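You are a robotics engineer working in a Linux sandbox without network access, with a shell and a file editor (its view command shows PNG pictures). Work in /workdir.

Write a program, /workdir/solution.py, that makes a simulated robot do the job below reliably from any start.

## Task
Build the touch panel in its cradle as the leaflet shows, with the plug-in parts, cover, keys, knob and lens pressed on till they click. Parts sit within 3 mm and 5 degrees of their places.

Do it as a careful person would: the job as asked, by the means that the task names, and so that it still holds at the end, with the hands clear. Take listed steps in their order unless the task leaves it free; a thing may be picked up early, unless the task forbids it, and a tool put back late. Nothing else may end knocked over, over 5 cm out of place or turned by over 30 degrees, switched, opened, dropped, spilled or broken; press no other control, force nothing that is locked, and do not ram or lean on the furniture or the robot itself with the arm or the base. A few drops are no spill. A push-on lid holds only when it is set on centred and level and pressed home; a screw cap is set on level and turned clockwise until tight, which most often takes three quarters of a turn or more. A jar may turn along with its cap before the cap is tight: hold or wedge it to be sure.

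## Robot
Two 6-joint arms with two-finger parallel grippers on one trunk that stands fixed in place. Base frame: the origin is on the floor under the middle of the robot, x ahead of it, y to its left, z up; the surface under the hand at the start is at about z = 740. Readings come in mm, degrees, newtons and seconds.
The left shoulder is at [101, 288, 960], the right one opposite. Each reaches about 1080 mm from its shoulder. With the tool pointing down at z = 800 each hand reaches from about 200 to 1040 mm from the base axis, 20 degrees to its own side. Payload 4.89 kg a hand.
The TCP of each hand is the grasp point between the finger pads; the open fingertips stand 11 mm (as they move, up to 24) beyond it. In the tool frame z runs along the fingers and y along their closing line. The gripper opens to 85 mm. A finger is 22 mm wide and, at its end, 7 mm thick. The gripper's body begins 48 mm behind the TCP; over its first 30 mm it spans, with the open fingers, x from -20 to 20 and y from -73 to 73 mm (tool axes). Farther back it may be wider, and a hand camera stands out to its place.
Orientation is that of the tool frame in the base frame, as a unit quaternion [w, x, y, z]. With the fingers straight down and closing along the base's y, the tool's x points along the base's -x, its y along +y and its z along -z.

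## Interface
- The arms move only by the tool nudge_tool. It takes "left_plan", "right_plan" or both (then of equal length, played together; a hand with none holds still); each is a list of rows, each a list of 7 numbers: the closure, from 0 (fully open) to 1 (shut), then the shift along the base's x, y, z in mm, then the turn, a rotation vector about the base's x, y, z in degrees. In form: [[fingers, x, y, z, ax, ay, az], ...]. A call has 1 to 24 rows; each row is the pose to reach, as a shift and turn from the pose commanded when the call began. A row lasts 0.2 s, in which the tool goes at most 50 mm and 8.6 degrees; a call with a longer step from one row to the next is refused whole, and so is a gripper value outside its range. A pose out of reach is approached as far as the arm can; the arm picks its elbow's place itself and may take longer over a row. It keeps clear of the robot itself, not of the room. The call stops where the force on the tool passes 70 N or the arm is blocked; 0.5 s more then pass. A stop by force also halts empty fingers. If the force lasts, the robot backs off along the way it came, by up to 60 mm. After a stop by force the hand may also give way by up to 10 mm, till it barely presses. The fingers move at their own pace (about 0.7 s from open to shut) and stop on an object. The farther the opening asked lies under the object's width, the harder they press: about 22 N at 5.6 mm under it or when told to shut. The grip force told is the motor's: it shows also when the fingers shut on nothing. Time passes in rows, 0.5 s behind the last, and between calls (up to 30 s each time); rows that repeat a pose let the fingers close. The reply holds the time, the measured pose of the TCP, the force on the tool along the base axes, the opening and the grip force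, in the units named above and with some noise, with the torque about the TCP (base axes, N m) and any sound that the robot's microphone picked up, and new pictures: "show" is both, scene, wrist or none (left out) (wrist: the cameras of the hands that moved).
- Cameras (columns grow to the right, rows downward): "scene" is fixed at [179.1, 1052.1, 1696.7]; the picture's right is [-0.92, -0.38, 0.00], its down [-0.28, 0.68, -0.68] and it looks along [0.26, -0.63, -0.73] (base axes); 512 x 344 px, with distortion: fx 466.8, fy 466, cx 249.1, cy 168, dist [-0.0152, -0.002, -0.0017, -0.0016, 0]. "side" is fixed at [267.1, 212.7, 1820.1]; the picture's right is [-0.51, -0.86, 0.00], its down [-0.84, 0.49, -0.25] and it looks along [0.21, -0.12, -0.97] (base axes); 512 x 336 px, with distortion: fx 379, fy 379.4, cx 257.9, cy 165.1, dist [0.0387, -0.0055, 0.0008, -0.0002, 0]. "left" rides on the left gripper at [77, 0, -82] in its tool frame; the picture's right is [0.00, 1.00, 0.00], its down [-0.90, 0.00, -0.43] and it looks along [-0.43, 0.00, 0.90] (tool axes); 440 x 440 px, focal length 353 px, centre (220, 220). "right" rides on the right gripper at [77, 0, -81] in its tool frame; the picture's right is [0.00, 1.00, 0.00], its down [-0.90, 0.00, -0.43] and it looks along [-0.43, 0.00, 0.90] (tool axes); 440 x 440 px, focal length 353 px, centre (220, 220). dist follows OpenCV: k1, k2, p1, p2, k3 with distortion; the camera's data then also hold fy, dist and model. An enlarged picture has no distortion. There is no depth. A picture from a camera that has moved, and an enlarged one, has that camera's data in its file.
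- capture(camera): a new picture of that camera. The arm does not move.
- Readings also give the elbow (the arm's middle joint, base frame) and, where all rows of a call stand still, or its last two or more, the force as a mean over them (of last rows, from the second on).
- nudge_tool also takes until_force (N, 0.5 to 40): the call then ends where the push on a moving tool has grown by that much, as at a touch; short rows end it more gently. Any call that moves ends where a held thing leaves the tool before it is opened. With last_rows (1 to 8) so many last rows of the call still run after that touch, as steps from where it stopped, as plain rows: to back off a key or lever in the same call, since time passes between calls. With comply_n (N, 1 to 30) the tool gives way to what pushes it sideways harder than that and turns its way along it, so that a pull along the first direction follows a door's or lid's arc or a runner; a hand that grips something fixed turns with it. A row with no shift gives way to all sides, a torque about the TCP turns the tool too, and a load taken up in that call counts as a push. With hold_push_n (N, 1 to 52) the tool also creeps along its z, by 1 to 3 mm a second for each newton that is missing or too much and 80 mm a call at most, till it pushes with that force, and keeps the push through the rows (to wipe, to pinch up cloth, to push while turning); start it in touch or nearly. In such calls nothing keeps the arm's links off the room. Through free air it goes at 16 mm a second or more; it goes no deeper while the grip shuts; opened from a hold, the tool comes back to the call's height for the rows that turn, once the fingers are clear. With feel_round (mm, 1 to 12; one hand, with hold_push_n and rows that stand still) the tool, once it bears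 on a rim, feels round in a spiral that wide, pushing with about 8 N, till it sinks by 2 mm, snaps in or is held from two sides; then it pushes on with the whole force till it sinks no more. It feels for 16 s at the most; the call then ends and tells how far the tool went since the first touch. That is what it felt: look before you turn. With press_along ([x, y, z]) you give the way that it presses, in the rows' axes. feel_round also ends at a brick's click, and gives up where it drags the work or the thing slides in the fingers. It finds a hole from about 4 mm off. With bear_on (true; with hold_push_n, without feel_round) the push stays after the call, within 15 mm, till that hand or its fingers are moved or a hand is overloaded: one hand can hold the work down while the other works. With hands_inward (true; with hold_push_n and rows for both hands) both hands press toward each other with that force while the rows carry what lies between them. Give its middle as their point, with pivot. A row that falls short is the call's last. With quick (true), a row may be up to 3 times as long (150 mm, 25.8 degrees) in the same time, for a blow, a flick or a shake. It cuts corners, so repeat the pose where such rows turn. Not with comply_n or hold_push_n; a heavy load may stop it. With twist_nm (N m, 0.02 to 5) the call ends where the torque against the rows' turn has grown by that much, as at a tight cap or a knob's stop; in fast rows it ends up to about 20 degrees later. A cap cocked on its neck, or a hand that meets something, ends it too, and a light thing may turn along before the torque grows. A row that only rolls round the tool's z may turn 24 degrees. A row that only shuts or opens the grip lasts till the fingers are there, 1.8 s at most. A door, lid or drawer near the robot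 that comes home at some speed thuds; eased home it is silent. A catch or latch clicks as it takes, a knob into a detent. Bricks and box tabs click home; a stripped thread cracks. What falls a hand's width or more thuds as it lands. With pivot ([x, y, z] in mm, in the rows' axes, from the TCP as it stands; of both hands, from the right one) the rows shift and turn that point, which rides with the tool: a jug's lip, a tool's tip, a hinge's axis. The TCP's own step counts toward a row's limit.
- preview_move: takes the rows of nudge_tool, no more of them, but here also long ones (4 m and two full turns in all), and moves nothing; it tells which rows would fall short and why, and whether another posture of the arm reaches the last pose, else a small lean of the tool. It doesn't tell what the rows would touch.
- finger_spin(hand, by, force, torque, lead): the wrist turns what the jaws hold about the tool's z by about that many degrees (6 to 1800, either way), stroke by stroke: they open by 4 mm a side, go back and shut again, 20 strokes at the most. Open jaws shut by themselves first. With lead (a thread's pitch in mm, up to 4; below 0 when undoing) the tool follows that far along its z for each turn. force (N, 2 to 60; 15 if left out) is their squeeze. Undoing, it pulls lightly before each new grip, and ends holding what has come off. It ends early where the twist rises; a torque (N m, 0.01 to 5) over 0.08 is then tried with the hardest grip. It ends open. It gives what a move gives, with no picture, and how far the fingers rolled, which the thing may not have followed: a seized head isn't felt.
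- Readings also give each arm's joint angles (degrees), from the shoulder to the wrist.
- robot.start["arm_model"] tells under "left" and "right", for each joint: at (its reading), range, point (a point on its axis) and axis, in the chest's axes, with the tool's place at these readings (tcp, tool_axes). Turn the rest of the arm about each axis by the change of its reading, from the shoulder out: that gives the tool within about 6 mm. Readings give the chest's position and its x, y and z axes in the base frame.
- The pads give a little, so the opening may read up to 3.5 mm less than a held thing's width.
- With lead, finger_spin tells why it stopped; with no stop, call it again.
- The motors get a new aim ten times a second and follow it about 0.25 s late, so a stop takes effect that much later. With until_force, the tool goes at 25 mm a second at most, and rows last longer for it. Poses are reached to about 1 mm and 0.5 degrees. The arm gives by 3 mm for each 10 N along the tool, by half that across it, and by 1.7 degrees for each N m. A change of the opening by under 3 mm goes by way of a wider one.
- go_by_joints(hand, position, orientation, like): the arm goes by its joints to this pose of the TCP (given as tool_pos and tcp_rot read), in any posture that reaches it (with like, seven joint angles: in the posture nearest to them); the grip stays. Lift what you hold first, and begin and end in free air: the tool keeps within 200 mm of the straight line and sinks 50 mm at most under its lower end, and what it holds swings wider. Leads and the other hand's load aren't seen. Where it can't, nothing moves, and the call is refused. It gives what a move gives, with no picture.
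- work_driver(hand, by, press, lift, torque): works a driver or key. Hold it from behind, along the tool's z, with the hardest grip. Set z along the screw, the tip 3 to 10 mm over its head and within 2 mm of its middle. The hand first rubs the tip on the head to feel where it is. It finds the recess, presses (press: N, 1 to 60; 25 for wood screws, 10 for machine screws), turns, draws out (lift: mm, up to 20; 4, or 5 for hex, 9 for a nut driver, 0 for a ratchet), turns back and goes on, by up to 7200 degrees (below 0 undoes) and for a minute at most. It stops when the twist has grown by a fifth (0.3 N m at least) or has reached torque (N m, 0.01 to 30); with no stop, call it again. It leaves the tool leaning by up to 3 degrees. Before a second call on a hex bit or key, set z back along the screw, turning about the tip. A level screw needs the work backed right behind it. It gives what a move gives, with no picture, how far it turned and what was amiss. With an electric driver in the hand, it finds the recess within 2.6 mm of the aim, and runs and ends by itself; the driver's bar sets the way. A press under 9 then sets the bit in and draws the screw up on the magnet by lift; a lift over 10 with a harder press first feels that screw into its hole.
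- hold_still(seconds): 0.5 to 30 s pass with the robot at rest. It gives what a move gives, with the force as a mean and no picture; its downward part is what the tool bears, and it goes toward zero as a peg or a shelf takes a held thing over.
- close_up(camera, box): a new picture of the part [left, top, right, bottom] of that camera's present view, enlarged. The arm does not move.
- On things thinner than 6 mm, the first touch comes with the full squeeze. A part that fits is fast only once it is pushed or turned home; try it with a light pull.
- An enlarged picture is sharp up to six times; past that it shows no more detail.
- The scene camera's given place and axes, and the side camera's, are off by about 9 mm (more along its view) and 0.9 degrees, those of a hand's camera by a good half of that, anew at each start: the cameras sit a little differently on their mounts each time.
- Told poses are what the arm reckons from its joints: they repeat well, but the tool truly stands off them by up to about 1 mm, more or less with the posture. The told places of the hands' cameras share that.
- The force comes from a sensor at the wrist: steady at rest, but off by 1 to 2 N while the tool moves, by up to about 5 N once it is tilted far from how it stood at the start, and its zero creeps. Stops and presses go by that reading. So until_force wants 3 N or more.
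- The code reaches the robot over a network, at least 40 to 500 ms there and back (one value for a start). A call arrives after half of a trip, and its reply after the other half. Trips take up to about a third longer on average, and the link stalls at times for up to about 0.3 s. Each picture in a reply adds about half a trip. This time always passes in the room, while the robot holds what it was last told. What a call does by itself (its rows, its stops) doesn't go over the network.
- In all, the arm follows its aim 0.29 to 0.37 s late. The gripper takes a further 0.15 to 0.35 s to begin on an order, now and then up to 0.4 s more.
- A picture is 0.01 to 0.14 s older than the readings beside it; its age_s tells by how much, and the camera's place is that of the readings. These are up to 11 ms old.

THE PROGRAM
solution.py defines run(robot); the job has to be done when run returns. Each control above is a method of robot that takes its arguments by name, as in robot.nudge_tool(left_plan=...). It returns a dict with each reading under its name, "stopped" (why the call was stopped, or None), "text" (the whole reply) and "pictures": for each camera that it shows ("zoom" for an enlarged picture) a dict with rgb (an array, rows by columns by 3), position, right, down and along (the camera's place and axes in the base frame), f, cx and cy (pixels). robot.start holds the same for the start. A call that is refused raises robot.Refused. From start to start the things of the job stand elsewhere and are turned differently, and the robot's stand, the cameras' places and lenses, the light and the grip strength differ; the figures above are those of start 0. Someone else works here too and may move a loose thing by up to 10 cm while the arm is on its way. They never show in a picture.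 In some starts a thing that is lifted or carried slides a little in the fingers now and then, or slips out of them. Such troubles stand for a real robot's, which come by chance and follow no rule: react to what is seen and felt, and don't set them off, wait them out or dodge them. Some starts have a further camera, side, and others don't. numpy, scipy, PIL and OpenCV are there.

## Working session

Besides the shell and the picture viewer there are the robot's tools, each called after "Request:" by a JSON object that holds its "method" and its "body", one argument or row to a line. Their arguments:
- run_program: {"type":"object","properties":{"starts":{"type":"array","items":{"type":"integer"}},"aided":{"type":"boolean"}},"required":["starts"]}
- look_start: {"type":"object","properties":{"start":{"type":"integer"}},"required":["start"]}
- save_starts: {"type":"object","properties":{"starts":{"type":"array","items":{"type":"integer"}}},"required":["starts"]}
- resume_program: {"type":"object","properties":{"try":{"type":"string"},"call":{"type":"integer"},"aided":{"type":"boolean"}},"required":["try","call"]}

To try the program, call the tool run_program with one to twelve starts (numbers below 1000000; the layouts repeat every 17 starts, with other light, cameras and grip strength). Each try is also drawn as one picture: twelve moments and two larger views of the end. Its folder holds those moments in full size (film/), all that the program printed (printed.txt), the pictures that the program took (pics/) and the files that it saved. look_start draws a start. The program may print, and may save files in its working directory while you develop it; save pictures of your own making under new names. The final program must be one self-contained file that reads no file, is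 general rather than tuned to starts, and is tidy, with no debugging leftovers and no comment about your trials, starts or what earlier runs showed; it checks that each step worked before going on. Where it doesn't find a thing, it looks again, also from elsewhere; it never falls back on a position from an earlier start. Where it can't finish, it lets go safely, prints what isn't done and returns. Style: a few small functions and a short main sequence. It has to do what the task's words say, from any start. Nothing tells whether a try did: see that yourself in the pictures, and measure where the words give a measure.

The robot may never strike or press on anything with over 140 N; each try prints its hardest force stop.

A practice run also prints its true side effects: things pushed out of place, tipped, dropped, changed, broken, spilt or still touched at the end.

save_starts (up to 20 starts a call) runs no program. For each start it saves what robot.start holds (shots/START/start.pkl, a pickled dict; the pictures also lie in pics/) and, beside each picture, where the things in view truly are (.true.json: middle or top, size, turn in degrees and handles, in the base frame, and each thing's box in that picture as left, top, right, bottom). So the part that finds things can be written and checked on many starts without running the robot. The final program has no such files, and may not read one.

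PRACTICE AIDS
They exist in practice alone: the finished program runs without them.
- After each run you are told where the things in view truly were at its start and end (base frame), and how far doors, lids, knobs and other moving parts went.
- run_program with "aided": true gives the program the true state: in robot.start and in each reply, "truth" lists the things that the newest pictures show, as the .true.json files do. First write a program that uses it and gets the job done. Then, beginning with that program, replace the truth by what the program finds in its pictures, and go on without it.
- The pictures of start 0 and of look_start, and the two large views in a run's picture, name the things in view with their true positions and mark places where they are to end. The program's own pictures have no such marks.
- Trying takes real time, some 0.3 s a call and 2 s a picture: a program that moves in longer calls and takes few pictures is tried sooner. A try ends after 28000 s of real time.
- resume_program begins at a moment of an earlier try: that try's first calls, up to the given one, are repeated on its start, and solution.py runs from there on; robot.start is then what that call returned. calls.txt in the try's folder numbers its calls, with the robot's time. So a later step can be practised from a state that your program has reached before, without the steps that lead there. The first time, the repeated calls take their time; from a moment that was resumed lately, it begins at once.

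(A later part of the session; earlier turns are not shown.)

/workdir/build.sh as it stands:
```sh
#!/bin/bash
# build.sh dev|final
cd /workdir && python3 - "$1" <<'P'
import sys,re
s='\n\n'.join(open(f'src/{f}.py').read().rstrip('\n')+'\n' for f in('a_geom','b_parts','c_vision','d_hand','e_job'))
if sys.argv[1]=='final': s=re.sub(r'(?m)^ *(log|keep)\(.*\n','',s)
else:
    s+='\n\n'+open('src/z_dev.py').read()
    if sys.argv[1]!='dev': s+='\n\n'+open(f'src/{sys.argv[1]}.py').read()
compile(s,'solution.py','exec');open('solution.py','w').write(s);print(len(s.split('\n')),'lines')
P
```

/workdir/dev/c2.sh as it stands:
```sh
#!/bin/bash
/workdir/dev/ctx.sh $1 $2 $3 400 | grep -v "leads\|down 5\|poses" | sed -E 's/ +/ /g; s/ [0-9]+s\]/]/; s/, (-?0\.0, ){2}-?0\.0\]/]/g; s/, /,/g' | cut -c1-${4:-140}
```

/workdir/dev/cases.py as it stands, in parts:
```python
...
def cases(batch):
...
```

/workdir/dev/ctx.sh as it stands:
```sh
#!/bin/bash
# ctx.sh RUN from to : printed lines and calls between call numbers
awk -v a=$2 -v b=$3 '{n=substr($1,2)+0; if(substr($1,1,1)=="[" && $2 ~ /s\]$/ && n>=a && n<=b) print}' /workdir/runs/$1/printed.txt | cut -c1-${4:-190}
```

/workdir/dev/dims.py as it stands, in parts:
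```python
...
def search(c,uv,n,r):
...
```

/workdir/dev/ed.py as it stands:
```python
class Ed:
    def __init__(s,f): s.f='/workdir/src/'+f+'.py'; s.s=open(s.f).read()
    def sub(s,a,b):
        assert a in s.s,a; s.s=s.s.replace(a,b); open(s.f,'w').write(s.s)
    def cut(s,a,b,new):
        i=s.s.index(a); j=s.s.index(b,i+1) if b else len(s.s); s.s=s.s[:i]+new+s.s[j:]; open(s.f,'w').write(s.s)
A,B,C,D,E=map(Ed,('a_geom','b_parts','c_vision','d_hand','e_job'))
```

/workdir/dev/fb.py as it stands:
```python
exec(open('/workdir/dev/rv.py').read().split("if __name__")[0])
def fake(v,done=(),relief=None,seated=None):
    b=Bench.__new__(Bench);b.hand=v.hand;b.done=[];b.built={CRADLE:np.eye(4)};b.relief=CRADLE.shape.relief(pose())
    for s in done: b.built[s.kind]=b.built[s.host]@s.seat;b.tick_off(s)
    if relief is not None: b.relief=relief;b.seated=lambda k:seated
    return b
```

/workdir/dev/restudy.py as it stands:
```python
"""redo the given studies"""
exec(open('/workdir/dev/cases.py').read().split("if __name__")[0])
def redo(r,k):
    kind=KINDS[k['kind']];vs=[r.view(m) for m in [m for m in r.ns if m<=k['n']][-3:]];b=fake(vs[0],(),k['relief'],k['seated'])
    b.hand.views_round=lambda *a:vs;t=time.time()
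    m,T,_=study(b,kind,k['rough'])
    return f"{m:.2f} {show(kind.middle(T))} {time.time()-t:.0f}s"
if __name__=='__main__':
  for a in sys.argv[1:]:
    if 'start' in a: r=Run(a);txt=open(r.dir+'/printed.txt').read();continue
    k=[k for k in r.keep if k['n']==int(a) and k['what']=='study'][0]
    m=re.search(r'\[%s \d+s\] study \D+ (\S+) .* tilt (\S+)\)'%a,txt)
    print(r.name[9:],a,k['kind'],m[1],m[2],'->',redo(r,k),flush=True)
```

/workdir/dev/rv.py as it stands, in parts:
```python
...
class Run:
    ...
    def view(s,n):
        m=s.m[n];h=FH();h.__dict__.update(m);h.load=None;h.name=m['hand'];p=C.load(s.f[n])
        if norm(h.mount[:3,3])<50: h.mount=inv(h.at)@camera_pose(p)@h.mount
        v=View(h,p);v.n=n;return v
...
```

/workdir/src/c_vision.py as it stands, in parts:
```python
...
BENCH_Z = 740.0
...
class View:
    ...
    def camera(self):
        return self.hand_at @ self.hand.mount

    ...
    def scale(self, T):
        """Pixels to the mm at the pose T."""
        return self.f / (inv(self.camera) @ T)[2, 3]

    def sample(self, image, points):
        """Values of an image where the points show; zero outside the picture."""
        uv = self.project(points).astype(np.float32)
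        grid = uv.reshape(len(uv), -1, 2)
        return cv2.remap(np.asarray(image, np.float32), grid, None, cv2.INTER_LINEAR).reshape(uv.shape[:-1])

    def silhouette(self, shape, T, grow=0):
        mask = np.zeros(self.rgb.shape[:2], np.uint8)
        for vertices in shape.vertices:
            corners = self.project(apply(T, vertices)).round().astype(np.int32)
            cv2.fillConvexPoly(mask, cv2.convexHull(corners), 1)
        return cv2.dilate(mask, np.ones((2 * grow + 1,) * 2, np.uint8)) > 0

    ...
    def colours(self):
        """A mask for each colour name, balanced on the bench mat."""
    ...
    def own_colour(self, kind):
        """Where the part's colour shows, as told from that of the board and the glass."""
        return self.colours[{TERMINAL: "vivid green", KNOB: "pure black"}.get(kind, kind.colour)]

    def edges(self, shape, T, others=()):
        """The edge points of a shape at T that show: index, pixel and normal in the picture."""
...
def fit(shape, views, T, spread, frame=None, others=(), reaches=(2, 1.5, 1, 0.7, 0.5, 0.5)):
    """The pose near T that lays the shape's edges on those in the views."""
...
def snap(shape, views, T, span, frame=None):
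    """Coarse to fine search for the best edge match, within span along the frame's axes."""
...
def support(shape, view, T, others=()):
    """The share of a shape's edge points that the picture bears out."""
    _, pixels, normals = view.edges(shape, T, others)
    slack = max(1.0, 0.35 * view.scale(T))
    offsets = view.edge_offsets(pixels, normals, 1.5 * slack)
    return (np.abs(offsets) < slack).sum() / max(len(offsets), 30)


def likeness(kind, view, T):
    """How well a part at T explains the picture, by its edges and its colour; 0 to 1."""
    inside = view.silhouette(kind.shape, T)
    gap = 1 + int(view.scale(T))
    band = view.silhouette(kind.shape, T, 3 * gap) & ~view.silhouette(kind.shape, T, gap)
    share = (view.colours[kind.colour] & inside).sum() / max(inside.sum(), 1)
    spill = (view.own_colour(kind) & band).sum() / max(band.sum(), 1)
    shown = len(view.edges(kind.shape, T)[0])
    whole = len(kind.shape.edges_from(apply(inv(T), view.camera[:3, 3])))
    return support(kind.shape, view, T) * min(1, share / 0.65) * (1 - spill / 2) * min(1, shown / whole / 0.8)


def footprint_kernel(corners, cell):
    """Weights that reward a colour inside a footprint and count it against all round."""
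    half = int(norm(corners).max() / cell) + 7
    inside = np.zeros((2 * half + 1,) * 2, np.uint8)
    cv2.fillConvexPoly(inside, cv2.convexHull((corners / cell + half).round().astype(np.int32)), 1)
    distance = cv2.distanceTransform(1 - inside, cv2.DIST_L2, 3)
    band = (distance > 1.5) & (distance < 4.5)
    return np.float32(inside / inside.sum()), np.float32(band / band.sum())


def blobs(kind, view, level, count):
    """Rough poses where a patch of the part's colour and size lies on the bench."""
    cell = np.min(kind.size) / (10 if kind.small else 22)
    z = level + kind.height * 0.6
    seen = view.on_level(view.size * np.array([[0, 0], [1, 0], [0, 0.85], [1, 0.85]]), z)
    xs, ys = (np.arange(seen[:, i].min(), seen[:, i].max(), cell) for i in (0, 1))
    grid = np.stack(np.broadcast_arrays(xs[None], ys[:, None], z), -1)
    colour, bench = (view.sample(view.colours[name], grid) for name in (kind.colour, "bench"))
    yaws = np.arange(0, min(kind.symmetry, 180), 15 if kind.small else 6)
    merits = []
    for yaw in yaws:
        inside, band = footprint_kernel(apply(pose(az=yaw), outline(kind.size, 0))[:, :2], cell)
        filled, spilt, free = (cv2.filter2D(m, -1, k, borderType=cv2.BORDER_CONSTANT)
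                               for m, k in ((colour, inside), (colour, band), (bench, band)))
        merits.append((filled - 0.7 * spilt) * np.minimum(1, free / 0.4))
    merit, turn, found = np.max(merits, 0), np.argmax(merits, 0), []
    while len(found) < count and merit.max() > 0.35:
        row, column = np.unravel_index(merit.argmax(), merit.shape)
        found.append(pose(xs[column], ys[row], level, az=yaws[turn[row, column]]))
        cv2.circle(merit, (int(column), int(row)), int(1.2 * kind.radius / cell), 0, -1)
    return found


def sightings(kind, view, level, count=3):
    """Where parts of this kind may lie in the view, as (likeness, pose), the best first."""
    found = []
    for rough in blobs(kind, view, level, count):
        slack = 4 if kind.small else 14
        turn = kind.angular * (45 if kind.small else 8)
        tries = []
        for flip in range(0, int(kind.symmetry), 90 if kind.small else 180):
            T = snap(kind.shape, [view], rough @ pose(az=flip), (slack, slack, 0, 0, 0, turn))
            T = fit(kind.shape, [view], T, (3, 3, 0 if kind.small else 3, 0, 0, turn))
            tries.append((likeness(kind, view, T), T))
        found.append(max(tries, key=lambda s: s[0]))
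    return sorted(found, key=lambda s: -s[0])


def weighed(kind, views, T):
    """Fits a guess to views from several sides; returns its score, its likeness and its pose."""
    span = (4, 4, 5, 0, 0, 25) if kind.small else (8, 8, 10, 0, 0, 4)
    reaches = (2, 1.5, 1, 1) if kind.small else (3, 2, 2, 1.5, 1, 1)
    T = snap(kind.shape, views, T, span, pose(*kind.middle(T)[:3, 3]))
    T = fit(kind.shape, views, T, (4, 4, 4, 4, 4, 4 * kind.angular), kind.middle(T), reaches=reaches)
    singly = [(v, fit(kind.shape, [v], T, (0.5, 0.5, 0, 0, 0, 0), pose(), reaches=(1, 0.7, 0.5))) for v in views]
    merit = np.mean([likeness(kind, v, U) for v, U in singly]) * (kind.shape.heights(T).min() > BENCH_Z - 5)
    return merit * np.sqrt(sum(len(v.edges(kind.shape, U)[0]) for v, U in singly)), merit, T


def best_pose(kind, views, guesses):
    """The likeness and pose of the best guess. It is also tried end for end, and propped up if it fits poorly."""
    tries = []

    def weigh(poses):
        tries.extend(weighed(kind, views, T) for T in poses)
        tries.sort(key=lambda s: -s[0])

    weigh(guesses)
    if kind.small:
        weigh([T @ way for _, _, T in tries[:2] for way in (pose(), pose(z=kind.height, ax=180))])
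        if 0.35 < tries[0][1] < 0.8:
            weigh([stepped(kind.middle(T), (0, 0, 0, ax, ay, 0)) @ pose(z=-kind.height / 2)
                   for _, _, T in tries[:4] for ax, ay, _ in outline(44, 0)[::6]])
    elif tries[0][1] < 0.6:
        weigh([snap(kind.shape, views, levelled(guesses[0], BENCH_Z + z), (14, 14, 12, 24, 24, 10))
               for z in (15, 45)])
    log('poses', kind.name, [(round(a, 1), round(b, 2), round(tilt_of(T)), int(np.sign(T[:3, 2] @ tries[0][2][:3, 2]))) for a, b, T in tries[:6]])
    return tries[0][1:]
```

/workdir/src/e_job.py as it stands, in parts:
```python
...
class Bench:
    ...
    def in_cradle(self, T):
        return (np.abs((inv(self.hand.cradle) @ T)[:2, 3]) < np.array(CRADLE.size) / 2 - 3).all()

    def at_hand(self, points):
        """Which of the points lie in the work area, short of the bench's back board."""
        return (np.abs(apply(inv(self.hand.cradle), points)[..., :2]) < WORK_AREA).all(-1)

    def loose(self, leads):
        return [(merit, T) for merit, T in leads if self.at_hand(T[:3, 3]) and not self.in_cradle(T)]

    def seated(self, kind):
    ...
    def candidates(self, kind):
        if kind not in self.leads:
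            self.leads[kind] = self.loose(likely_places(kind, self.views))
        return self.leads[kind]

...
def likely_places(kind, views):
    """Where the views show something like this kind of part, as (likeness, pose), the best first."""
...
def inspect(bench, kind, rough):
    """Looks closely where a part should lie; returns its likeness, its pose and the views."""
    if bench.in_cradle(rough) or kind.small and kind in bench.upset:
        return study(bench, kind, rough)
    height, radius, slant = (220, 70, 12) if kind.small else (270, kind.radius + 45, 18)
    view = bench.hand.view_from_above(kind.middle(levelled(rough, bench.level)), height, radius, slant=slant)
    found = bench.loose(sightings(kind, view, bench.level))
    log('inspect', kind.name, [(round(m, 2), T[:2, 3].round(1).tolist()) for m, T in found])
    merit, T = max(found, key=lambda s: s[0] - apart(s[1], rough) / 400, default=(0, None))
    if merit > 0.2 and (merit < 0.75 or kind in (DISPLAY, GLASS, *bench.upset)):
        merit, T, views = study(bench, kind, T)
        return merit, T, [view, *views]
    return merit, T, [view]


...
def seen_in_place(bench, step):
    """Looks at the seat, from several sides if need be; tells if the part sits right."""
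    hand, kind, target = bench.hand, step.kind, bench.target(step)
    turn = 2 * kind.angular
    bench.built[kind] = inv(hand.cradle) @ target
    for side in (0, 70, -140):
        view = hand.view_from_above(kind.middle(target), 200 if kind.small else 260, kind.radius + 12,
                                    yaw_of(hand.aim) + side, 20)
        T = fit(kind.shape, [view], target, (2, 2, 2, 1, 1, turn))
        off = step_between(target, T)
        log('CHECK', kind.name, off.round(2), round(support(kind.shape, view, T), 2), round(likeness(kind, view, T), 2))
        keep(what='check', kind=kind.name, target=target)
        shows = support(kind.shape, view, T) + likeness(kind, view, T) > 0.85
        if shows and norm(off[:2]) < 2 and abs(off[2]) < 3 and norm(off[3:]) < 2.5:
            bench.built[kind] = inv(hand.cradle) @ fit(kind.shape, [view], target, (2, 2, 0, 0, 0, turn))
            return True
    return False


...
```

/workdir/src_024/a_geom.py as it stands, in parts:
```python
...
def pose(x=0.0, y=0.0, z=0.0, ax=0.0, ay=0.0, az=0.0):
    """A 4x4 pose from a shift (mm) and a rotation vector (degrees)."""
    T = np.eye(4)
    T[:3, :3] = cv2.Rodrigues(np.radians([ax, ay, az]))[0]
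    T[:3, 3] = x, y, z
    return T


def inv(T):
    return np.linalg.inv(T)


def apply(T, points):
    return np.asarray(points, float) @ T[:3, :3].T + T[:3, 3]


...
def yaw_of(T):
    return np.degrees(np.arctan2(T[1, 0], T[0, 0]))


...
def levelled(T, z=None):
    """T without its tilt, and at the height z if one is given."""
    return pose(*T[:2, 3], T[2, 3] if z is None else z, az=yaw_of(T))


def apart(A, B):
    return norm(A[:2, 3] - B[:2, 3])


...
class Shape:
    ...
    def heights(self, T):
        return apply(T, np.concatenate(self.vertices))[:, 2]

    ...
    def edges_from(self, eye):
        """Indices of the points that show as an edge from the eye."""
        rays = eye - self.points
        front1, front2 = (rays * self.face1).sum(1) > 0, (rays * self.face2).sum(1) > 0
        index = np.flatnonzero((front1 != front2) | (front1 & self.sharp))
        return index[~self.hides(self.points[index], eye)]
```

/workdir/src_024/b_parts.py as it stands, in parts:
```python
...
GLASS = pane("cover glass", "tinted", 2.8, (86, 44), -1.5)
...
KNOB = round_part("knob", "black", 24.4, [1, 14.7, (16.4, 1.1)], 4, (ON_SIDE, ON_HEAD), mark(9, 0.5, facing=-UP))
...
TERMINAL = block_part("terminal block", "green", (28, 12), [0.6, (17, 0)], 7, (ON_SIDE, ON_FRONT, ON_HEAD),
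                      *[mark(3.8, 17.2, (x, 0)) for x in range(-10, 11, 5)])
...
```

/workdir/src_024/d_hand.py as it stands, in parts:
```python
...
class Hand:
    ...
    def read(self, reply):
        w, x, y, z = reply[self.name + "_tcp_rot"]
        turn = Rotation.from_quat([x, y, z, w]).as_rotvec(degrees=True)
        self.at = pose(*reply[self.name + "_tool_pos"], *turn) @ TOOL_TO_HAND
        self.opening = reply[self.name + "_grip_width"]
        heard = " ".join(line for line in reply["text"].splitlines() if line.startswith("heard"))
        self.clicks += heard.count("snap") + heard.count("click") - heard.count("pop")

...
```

```bash
cd /workdir; cat > dev/c3.sh <<'P'
#!/bin/bash
/workdir/dev/c2.sh $1 $2 $3 ${4:-120} | grep -av "held\|hover\| ref\|down\|settled\|host\|gripped\|touch\|slipped in\|grasp \|rub " | sed 's/circuit board/B/; s/back shell/S/; s/cover glass/G/; s/display module/D/; s/display carrier/Ca/; s/front cover/Co/' | tr '\n' ' ' | fold -w 4000; echo
P
chmod +x dev/c3.sh; for a in "025_start5 68 200" "025_start9 68 180" "025_start3 68 290" "025_start11 630 866" "025_start7 590 770"; do echo "## $a"; dev/c3.sh $a; done
```

```text
## 025_start5 68 200
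[72] inspect S [(0.94,[759.7,281.8])] [83] DROP S 0.32 [85] LOST S (729.6 146.2 819.5 yaw 85.8 tilt 0.3) 18.0 [97] study S 0.46 (738.9 184.1 743.3 yaw 84.7 tilt 0.0) 3.0 [97] truth [([739.0,189.0,773.0],7)] [107] search (729.6 146.2 770.3 yaw 85.8 tilt 0.0) [110] inspect S [(0.5,[739.1,186.2])] [120] study S 0.69 (738.3 185.1 751.8 yaw 83.8 tilt 7.3) 2.5 [120] truth [([739.0,189.0,773.0],7)] [142] CHECK S [ 0.23 -0.08 -0.28 0.14 0.07 0.09] 0.78 0.43 [142] ===== B [145] inspect B [(0.88,[629.5,284.0])] [156] DROP B 0.27 [158] LOST B (670.6 161.8 818.4 yaw -90.3 tilt 0.3) 46.1 [164] inspect B [(0.49,[661.4,201.6])] [173] study B 0.78 (660.2 203.6 752.6 yaw 89.5 tilt 9.2) -0.1 [173] truth [([660.0,206.0,759.0],9)] [196] CHECK B [ 0.87 -0.88 0.08 -0.38 -0.05 -0.14] 0.73 0.72 [196] ===== buzzer [199] inspect buzzer [(0.94,[534.1,217.5])] 
## 025_start9 68 180
[68] calib right [-6.74 -0.3 0. -0.04 0.01 -0.06 6.68 3.92 -2.7 -0.16 -0.18 -0.04] [610.29 149.59 740.07] [0.93,0.89,0.8 [68] ===== S [73] inspect S [(0.81,[672.3,388.8])] [82] LOST S (672.6 388.7 752.2 yaw -94.4 tilt 0.4) 0.0 [88] inspect S [(0.84,[672.7,388.7])] [97] study S 0.68 (672.9 388.5 738.9 yaw 85.9 tilt 0.0) -1.2 [97] truth [([673.0,389.0,761.0],0)] [122] CHECK S [ 0.26 0.43 0.41 0.02 -0.14 0.12] 0.76 0.43 [122] ===== B [125] inspect B [(0.94,[536.4,386.7])] [136] DROP B 0.28 [138] LOST B (575.4 261.6 817.6 yaw -88.1 tilt 0.2) 46.1 [144] inspect B [(0.47,[563.7,301.7])] [153] study B 0.74 (562.5 303.2 752.3 yaw 92.5 tilt 9.1) -0.2 [153] truth [([562.0,304.0,759.0],9)] [177] CHECK B [ 0.13 0.28 1.02 0.09 -0.24 -0.27] 0.75 0.74 [177] ===== buzzer 
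## 025_start3 68 290
[72] inspect S [(0.9,[602.4,230.8])] [83] DROP S 0.82 [85] LOST S (509.6 -0.0 818.2 yaw -91.5 tilt 0.1) 18.1 [91] CHECK S [ 0.41 0.84 0.47 1.08 -0.05 -0.3 ] 0.17 0.1 [94] CHECK S [-0.34 0.24 1.48 1.58 0.4 0.06] 0.25 0.14 [97] CHECK S [ 0.95 -0.17 0.78 -0.12 -0.59 -0.08] 0.21 0.12 [108] study S 0.51 (518.6 31.1 754.1 yaw -89.8 tilt 2.3) 12.8 [108] truth [([518.0,30.0,776.0],3)] [118] search (509.6 -0.0 770.1 yaw -91.5 tilt 0.0) [123] inspect S [] [127] inspect S [] [130] inspect S [] [161] study S 0.51 (518.9 31.2 754.5 yaw -89.9 tilt 3.0) 11.9 [161] truth [([518.0,30.0,776.0],3)] [171] search (509.6 -0.0 770.1 yaw -91.5 tilt 0.0) [183] study S 0.55 (518.4 30.4 753.9 yaw -89.6 tilt 3.0) 11.4 [183] truth [([518.0,30.0,776.0],3)] [186] inspect S [] [190] inspect S [] [193] inspect S [] [224] study S 0.49 (519.0 31.1 754.2 yaw -89.9 tilt 3.1) 11.4 [224] truth [([518.0,30.0,776.0],3)] [234] search (509.6 -0.0 770.1 yaw -91.5 tilt 0.0) [246] study S 0.55 (518.4 30.3 754.0 yaw -89.7 tilt 2.8) 11.9 [246] truth [([518.0,30.0,776.0],3)] [267] CHECK S [-0. -0.27 0.21 -0.22 0.04 -0.02] 0.89 0.5 [267] ===== B [270] inspect B [(0.96,[443.9,252.5])] [281] DROP B 0.74 [283] LOST B (507.5 4.6 818.1 yaw -88.8 tilt 0.2) 46.0 [289] CHECK B [-1.3 -0.63 2.15 -0.82 -0.15 -0.19] 0.4 0.27 
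## 025_start11 630 866
[633] CHECK D [-0.81 -0.24 0.77 -0.11 -0.07 0.04] 0.94 0.88 [633] ===== G [636] inspect G [] [645] search (492.7 450.0 750.4 yaw 2.2 tilt 0.0) [649] inspect G [(0.5,[637.5,-373.5])] [658] study G 0.78 (636.5 -370.5 747.2 yaw 5.5 tilt 14.6) -0.6 [658] truth [([636.0,-371.0,748.0],14)] [663] DRAG G [ 14. -79. 0.] 2.54 [674] inspect G [(0.82,[650.6,-443.7])] [683] study G 0.76 (650.4 -443.3 740.9 yaw 5.6 tilt 0.0) 0.5 [683] truth [([650.0,-443.0,741.0],0)] [695] DROP G 0.3 [697] LOST G (619.0 -233.1 817.5 yaw 30.4 tilt 0.8) 66.0 [703] inspect G [(0.32,[596.1,-182.0]),(0.15,[691.1,-148.7]),(0.08,[668.8,-269.6])] [712] study G 0.24 (587.2 -187.2 772.9 yaw 91.0 tilt 46.3) 13.0 [712] truth [([638.0,-308.0,741.0],0)] [722] search (619.0 -233.2 740.4 yaw 30.4 tilt 0.0) [726] inspect G [] [730] inspect G [(0.44,[590.7,-159.4]),(0.25,[647.8,-137.1]),(0.14,[650.6,-222.2])] [739] study G 0.24 (583.4 -159.8 776.3 yaw 91.6 tilt 12.3) 28.3 [739] truth [([638.0,-308.0,741.0],0)] [742] inspect G [(0.33,[578.4,-156.0]),(0.31,[579.4,-211.1])] [752] study G 0.23 (583.3 -156.8 770.8 yaw 91.1 tilt 14.4) 22.6 [752] truth [([638.0,-308.0,741.0],0)] [755] inspect G [(0.37,[579.5,-146.7])] [765] study G 0.19 (583.3 -160.1 772.8 yaw 91.7 tilt 16.5) 23.6 [765] truth [([638.0,-308.0,741.0],0)] [769] inspect G [] [773] inspect G [(0.32,[639.0,-319.1]),(0.19,[606.8,-245.1]),(0.14,[689.1,-246.8])] [782] study G 0.53 (638.5 -307.5 741.1 yaw 1.1 tilt 0.0) 0.7 [782] truth [([638.0,-308.0,741.0],0)] [785] inspect G [(0.32,[649.0,-236.7]),(0.21,[569.2,-222.6]),(0.13,[641.6,-315.3])] [795] study G 0.27 (649.6 -232.8 739.5 yaw 91.1 tilt 2.9) -2.6 [795] truth [([638.0,-308.0,741.0],0)] [798] inspect G [(0.33,[574.8,-151.5]),(0.23,[576.8,-245.3]),(0.15,[623.3,-94.8])] [808] study G 0.2 (583.5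 -159.3 756.1 yaw 91.1 tilt 8.8) 11.3 [808] truth [([638.0,-308.0,741.0],0)] [811] inspect G [(0.45,[746.8,-193.8]),(0.14,[652.2,-265.1]),(0.13,[643.5,-147.1])] [821] study G 0.31 (740.1 -194.4 764.9 yaw 83.9 tilt 48.0) 3.4 [821] truth [([638.0,-308.0,741.0],0)] [846] inspect G [(0.36,[596.3,-187.8]),(0.29,[659.3,-286.8]),(0.24,[597.5,-256.3])] [855] study G 0.27 (583.8 -189.6 776.7 yaw 91.2 tilt 10.0) 31.4 [855] truth [([638.0,-308.0,741.0],0)] [865] search (619.0 -233.2 740.4 yaw 30.4 tilt 0.0) [865] FAILED G too long [866] real 1832 cpu 332 
## 025_start7 590 770
[600] CHECK D [-0.07 -0.37 0.65 -0.1 -0.05 -0.11] 0.94 0.89 [600] ===== G [604] inspect G [(0.88,[611.8,-308.6])] [613] study G 0.8 (611.2 -308.3 747.7 yaw -1.5 tilt 0.0) 8.0 [613] truth [([612.0,-308.0,749.0],0)] [625] DROP G 0.34 [627] LOST G (591.8 -102.9 818.0 yaw 29.8 tilt 0.6) 66.0 [633] inspect G [(0.24,[671.1,-96.3]),(0.23,[601.0,-97.4]),(0.11,[599.9,-146.0])] [642] study G 0.18 (584.1 -92.2 772.4 yaw 90.3 tilt 16.1) 24.9 [642] truth [([596.0,-137.0,784.0],0)] [652] search (591.8 -102.9 739.8 yaw 29.8 tilt 0.0) [657] inspect G [] [661] inspect G [(0.42,[591.2,-97.5]),(0.08,[646.3,-80.9])] [670] study G 0.2 (583.2 -92.1 760.3 yaw 89.2 tilt 8.7) 12.2 [670] truth [([596.0,-137.0,784.0],0)] [675] inspect G [] [678] inspect G [] [681] inspect G [(0.29,[674.2,-100.5]),(0.27,[602.1,-81.9])] [691] study G 0.19 (584.9 -96.2 773.8 yaw 88.1 tilt 15.0) 23.8 [691] truth [([596.0,-137.0,784.0],0)] [694] inspect G [] [698] inspect G [(0.45,[608.4,-132.9]),(0.32,[610.7,-205.3]),(0.24,[664.8,-183.0])] [707] study G 0.58 (595.4 -136.4 782.7 yaw 28.6 tilt 0.0) 42.9 [707] truth [([596.0,-137.0,784.0],0)] [712] DRAG G [-100. 0. 0.] 2.39 [724] inspect G [(0.8,[509.0,-131.8]),(0.18,[589.0,-173.9]),(0.16,[572.6,-100.2])] [734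] study G 0.72 (508.7 -132.4 740.2 yaw 30.0 tilt 0.0) 0.2 [734] truth [([509.0,-133.0,741.0],0)] [762] CHECK G [ 0.16 0.2 -0.63 -0.32 -0.17 -0.06] 0.87 0.73 [762] ===== Co [766] inspect Co [(0.92,[618.7,-134.9])] 
```

```bash
cd /workdir; cat > /tmp/t.py <<'P'
exec(open('/workdir/dev/cases.py').read().split("if __name")[0])
def sh(v,kind,T,c): 
    m=v.silhouette(kind.shape,T);return (v.colours[c]&m).sum()/max(m.sum(),1)
G=[];Dd=[];tr=[];fa=[]
for d in sorted(glob.glob('/workdir/runs/02[245]_start*')):
    try: r=Run(os.path.basename(d))
    except Exception: continue
    txt=open(d+'/printed.txt').read()
    for k in r.keep:
        if k['what']=='check' and k['kind'] in('cover glass','display module'):
            v=r.view(k['n']);(G if k['kind']=='cover glass' else Dd).append(round(sh(v,KINDS[k['kind']],k['target'],'teal'),2))
        if k['what']=='study' and k['kind']=='cover glass':
            m=re.search(r'\[%d \d+s\] study \D+ (\S+) \((\S+) (\S+) (\S+) yaw (\S+) tilt (\S+)\)'%k['n'],txt);me,x,y,z,yaw,tilt=map(float,m.groups())
            T=pose(x,y,z,az=yaw);vs=[r.view(m) for m in [m for m in r.ns if m<=k['n']][-3:]]
            if me>0.17:(tr if me>0.5 else fa).append((me,round(max(sh(v,GLASS,T,'teal') for v in vs),2)))
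print('G',sorted(G));print('D',sorted(Dd));print('true',sorted(tr,key=lambda s:s[1])[:15]);print('false',sorted(fa,key=lambda s:-s[1])[:25])
P
python3 /tmp/t.py
```

```text
G [0.02, 0.02, 0.03, 0.04, 0.04, 0.05, 0.05, 0.06, 0.08, 0.08, 0.09, 0.09, 0.1, 0.1, 0.1, 0.12, 0.12, 0.15, 0.18]
D [0.0, 0.0, 0.0, 0.0, 0.0, 0.0, 0.0, 0.0, 0.0, 0.0, 0.0, 0.0, 0.0, 0.0, 0.0, 0.0, 0.0, 0.0, 0.0, 0.0, 0.0]
true [(0.65, 0.44), (0.72, 0.44), (0.81, 0.54), (0.73, 0.63), (0.53, 0.63), (0.76, 0.69), (0.7, 0.71), (0.79, 0.71), (0.8, 0.71), (0.82, 0.71), (0.81, 0.72), (0.58, 0.73), (0.86, 0.74), (0.72, 0.75), (0.75, 0.75)]
false [(0.24, 0.88), (0.25, 0.87), (0.24, 0.87), (0.23, 0.86), (0.23, 0.86), (0.23, 0.86), (0.22, 0.84), (0.19, 0.38), (0.2, 0.36), (0.18, 0.32), (0.2, 0.04), (0.31, 0.04), (0.19, 0.04), (0.21, 0.02), (0.27, 0.01), (0.22, 0.01), (0.24, 0.01), (0.28, 0.01), (0.24, 0.01), (0.24, 0.01), (0.23, 0.01), (0.19, 0.01), (0.2, 0.01), (0.27, 0.01), (0.23, 0.0)]
```

```bash
cd /workdir; python3 - <<'P'
exec(open('dev/ed.py').read())
C.sub('''        """Where the part's colour shows, as told from that of the board and the glass."""
        return self.colours[{TERMINAL: "vivid green", KNOB: "pure black"}.get(kind, kind.colour)]''','''        """Where that shade shows which tells the part from others of its colour."""
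        return self.colours[{TERMINAL: "vivid green", KNOB: "pure black", GLASS: "teal"}.get(kind, kind.colour)]''')
C.cut("def likeness(","def footprint_kernel",'''def likeness(kind, view, T, wariness=0.5):
    """How well a part at T explains the picture, by its edges and its colour; 0 to 1."""
    inside = view.silhouette(kind.shape, T)
    gap = 1 + int(view.scale(T))
    band = view.silhouette(kind.shape, T, 3 * gap) & ~view.silhouette(kind.shape, T, gap)
    share, tinge, spill = ((colour & area).sum() / max(area.sum(), 1) for colour, area in (
        (view.colours[kind.colour], inside), (view.own_colour(kind), inside), (view.own_colour(kind), band)))
    colour = min(1, share / 0.65, 0.6 + 20 * tinge if kind is GLASS else 1) * (1 - wariness * spill)
    shown = len(view.edges(kind.shape, T)[0])
    whole = len(kind.shape.edges_from(apply(inv(T), view.camera[:3, 3])))
    return support(kind.shape, view, T) * colour * min(1, shown / whole / 0.8)


''')
C.sub('''    colour, bench = (view.sample(view.colours[name], grid) for name in (kind.colour, "bench"))
''','''    colour, bench = (view.sample(view.colours[name], grid) for name in (kind.colour, "bench"))
    if kind is GLASS:
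        colour = 0.6 * colour + 0.4 * view.sample(view.own_colour(kind), grid)
''')
C.cut('''        tries = []
        for flip in range(0, int(kind.symmetry)''','''    return sorted(found, key=lambda s: -s[0])''','''        tries = []
        for flip in range(0, int(kind.symmetry), 90 if kind.small else 180):
            T = snap(kind.shape, [view], rough @ pose(az=flip), (slack, slack, 0, 0, 0, turn))
            for way in range(0, int(kind.symmetry), 180):
                T = fit(kind.shape, [view], T @ pose(az=way), (3, 3, 0 if kind.small else 3, 0, 0, turn))
                tries.append((likeness(kind, view, T), T))
        found.append(max(tries, key=lambda s: s[0]))
''')
C.sub('''    merit = np.mean([likeness(kind, v, U) for v, U in singly]) * (kind.shape.heights(T).min() > BENCH_Z - 5)
''','''    merit = np.mean([likeness(kind, v, U, 0.5 if kind.small else 0.2) for v, U in singly])
    merit *= kind.shape.heights(T).min() > BENCH_Z - 5
''')
C.sub('''    elif tries[0][1] < 0.6:
        weigh([snap(kind.shape, views, levelled(guesses[0], BENCH_Z + z), (14, 14, 12, 24, 24, 10))
               for z in (15, 45)])
''','''    else:
        if tries[0][1] < 0.7:
            weigh([snap(kind.shape, views, levelled(guesses[0], BENCH_Z + z), (20, 20, 14, 24, 24, 10))
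                   for z in (15, 45)])
        weigh([tries[0][2] @ pose(az=way) for way in range(0, kind.symmetry, 180)])
''')
E.sub('''    def loose(self, leads):
        return [(merit, T) for merit, T in leads if self.at_hand(T[:3, 3]) and not self.in_cradle(T)]
''','''    def loose(self, kind, leads):
        """The leads that may show a loose part; on the cradle, only a large one that fell."""
        anywhere = kind in self.upset and not kind.small
        return [(merit, T) for merit, T in leads if self.at_hand(T[:3, 3]) and (anywhere or not self.in_cradle(T))]
''')
E.sub("self.loose(likely","self.loose(kind, likely")
E.sub("bench.loose(","bench.loose(kind, ")
E.sub('''        shows = support(kind.shape, view, T) + likeness(kind, view, T) > 0.85
''','''        right, turned = (support(kind.shape, view, T @ pose(az=way)) for way in (0, 180))
        shows = right + likeness(kind, view, T) > 0.85 and (right > turned or kind.symmetry < 360)
''')
P
cat > /tmp/t.py <<'P'
exec(open('/workdir/dev/cases.py').read().split("if __name")[0])
res={}
for d in sorted(glob.glob('/workdir/runs/02[25]_start*')):
    r=Run(os.path.basename(d))
    for k in r.keep:
        kind=KINDS[k['kind']]
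        if k['what']=='check' and kind.symmetry==360:
            v=r.view(k['n']);T=fit(kind.shape,[v],k['target'],(2,2,2,1,1,2));res.setdefault(kind.name,[]).append('%.2f/%.2f'%tuple(support(kind.shape,v,T@pose(az=a)) for a in(0,180)))
for k in res: print(k,*res[k])
for name,n in(('025_start3',118),('025_start3',396),('025_start0',321),('025_start2',201),('025_start15',201),('025_start11',722),('025_start7',652)):
    r=Run(name);k=[k for k in r.keep if k['n']==n and k['what']=='search'][0]
    kind=KINDS[k['kind']];vs=[r.view(m) for m in [m for m in r.ns if m<=k['n']][-3:]]
    print(name,kind.name,[(round(m,2),*T[:2,3].round().tolist(),round(yaw_of(T))) for m,T in likely_places(kind,vs)],re.findall(r'truth (.*)',open(r.dir+'/printed.txt').read().split('[%d '%n)[0])[-1])
P
python3 /tmp/t.py; python3 dev/restudy.py 025_start5 97 173 025_start9 153 025_start3 108 025_start11 712 739 782 795 821 025_start7 642 707
```

```text
circuit board 0.83/0.73 0.75/0.62 0.85/0.74 0.83/0.67 0.89/0.72 0.95/0.77 0.76/0.60 0.89/0.76 0.89/0.74 0.90/0.75 0.90/0.74 0.83/0.67 0.33/0.33 0.38/0.38 0.25/0.25 0.90/0.72 0.40/0.40 0.31/0.29 0.29/0.29 0.73/0.85 0.33/0.33 0.34/0.34 0.37/0.36 0.87/0.77 0.75/0.80
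display carrier 0.89/0.35 0.88/0.35 0.89/0.35 0.92/0.36 0.92/0.36 0.87/0.35 0.94/0.38 0.83/0.35 0.91/0.35 0.90/0.34 0.91/0.37 0.91/0.36 0.94/0.37
front cover 0.86/0.43 0.84/0.43 0.89/0.42 0.90/0.38 0.90/0.45 0.88/0.45 0.87/0.42 0.89/0.42 0.90/0.43 0.93/0.51 0.90/0.45 0.92/0.43
025_start3 back shell [(0.38, 513.0, 55.0, 1), (0.36, 521.0, 32.0, 91), (0.32, 511.0, -57.0, -1)] [([518.0, 30.0, 776.0], 3)]
025_start3 circuit board [(0.48, 525.0, 50.0, 86), (0.4, 496.0, 51.0, -90), (0.32, 503.0, 83.0, -93)] [([506.0, 55.0, 785.0], 21)]
025_start0 circuit board [(0.46, 567.0, 141.0, 72), (0.44, 537.0, 145.0, -105)] [([548.0, 146.0, 784.0], 23)]
025_start2 back shell [(0.43, 665.0, -5.0, 0), (0.38, 668.0, 119.0, 101)] [([663.0, 120.0, 779.0], 4)]
025_start15 back shell [(0.57, 586.0, 225.0, 95), (0.43, 565.0, 95.0, 0)] [([588.0, 226.0, 777.0], 6)]
025_start11 cover glass [(1.0, 638.0, -306.0, 1), (0.42, 574.0, -163.0, 91), (0.37, 586.0, -29.0, 0), (0.35, 566.0, -115.0, 91)] [([638.0, -308.0, 741.0], 0)]
025_start7 cover glass [(0.66, 595.0, -158.0, 28), (0.66, 586.0, -127.0, 28), (0.6, 656.0, -107.0, 90), (0.6, 595.0, 24.0, 0), (0.53, 544.0, 25.0, 0), (0.32, 782.0, 28.0, 172)] [([596.0, -137.0, 784.0], 0)]
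5 97 back shell 0.46 0.0 -> 0.79 (738.2 185.5 758.5 yaw 83.8 tilt 7.2) 15s
5 173 circuit board 0.78 9.2 -> 0.91 (660.2 203.8 753.6 yaw -90.5 tilt 9.2) 10s
9 153 circuit board 0.74 9.1 -> 0.85 (562.5 303.4 753.4 yaw -87.5 tilt 9.1) 9s
3 108 back shell 0.51 2.3 -> 0.67 (518.6 31.0 761.3 yaw -89.8 tilt 2.9) 12s
11 712 cover glass 0.24 46.3 -> 0.35 (585.3 -185.8 783.4 yaw 91.1 tilt 14.6) 12s
11 739 cover glass 0.24 12.3 -> 0.33 (586.8 -190.4 767.8 yaw 91.1 tilt 39.6) 11s
11 782 cover glass 0.53 0.0 -> 0.80 (638.4 -307.5 742.5 yaw 1.1 tilt 1.6) 11s
11 795 cover glass 0.27 2.9 -> 0.37 (649.8 -238.8 747.3 yaw 91.4 tilt 5.8) 11s
11 821 cover glass 0.31 48.0 -> 0.34 (746.9 -194.3 749.5 yaw 84.0 tilt 7.8) 12s
7 642 cover glass 0.18 16.1 -> 0.39 (583.8 -128.4 773.8 yaw 90.0 tilt 15.0) 11s
7 707 cover glass 0.58 0.0 -> 0.86 (595.5 -136.4 784.1 yaw 28.6 tilt 0.0) 10s
```

```bash
cd /workdir; python3 - <<'P'
exec(open('dev/ed.py').read())
E.sub('''                leads += bench.loose(kind, likely_places(kind, views))
''','''                leads += [(merit + 0.3 * (kind in bench.upset and apart(T, place) < 120), T)
                          for merit, T in bench.loose(kind, likely_places(kind, views))]
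''')
P
./build.sh x_big
```

```text
1671 lines
```

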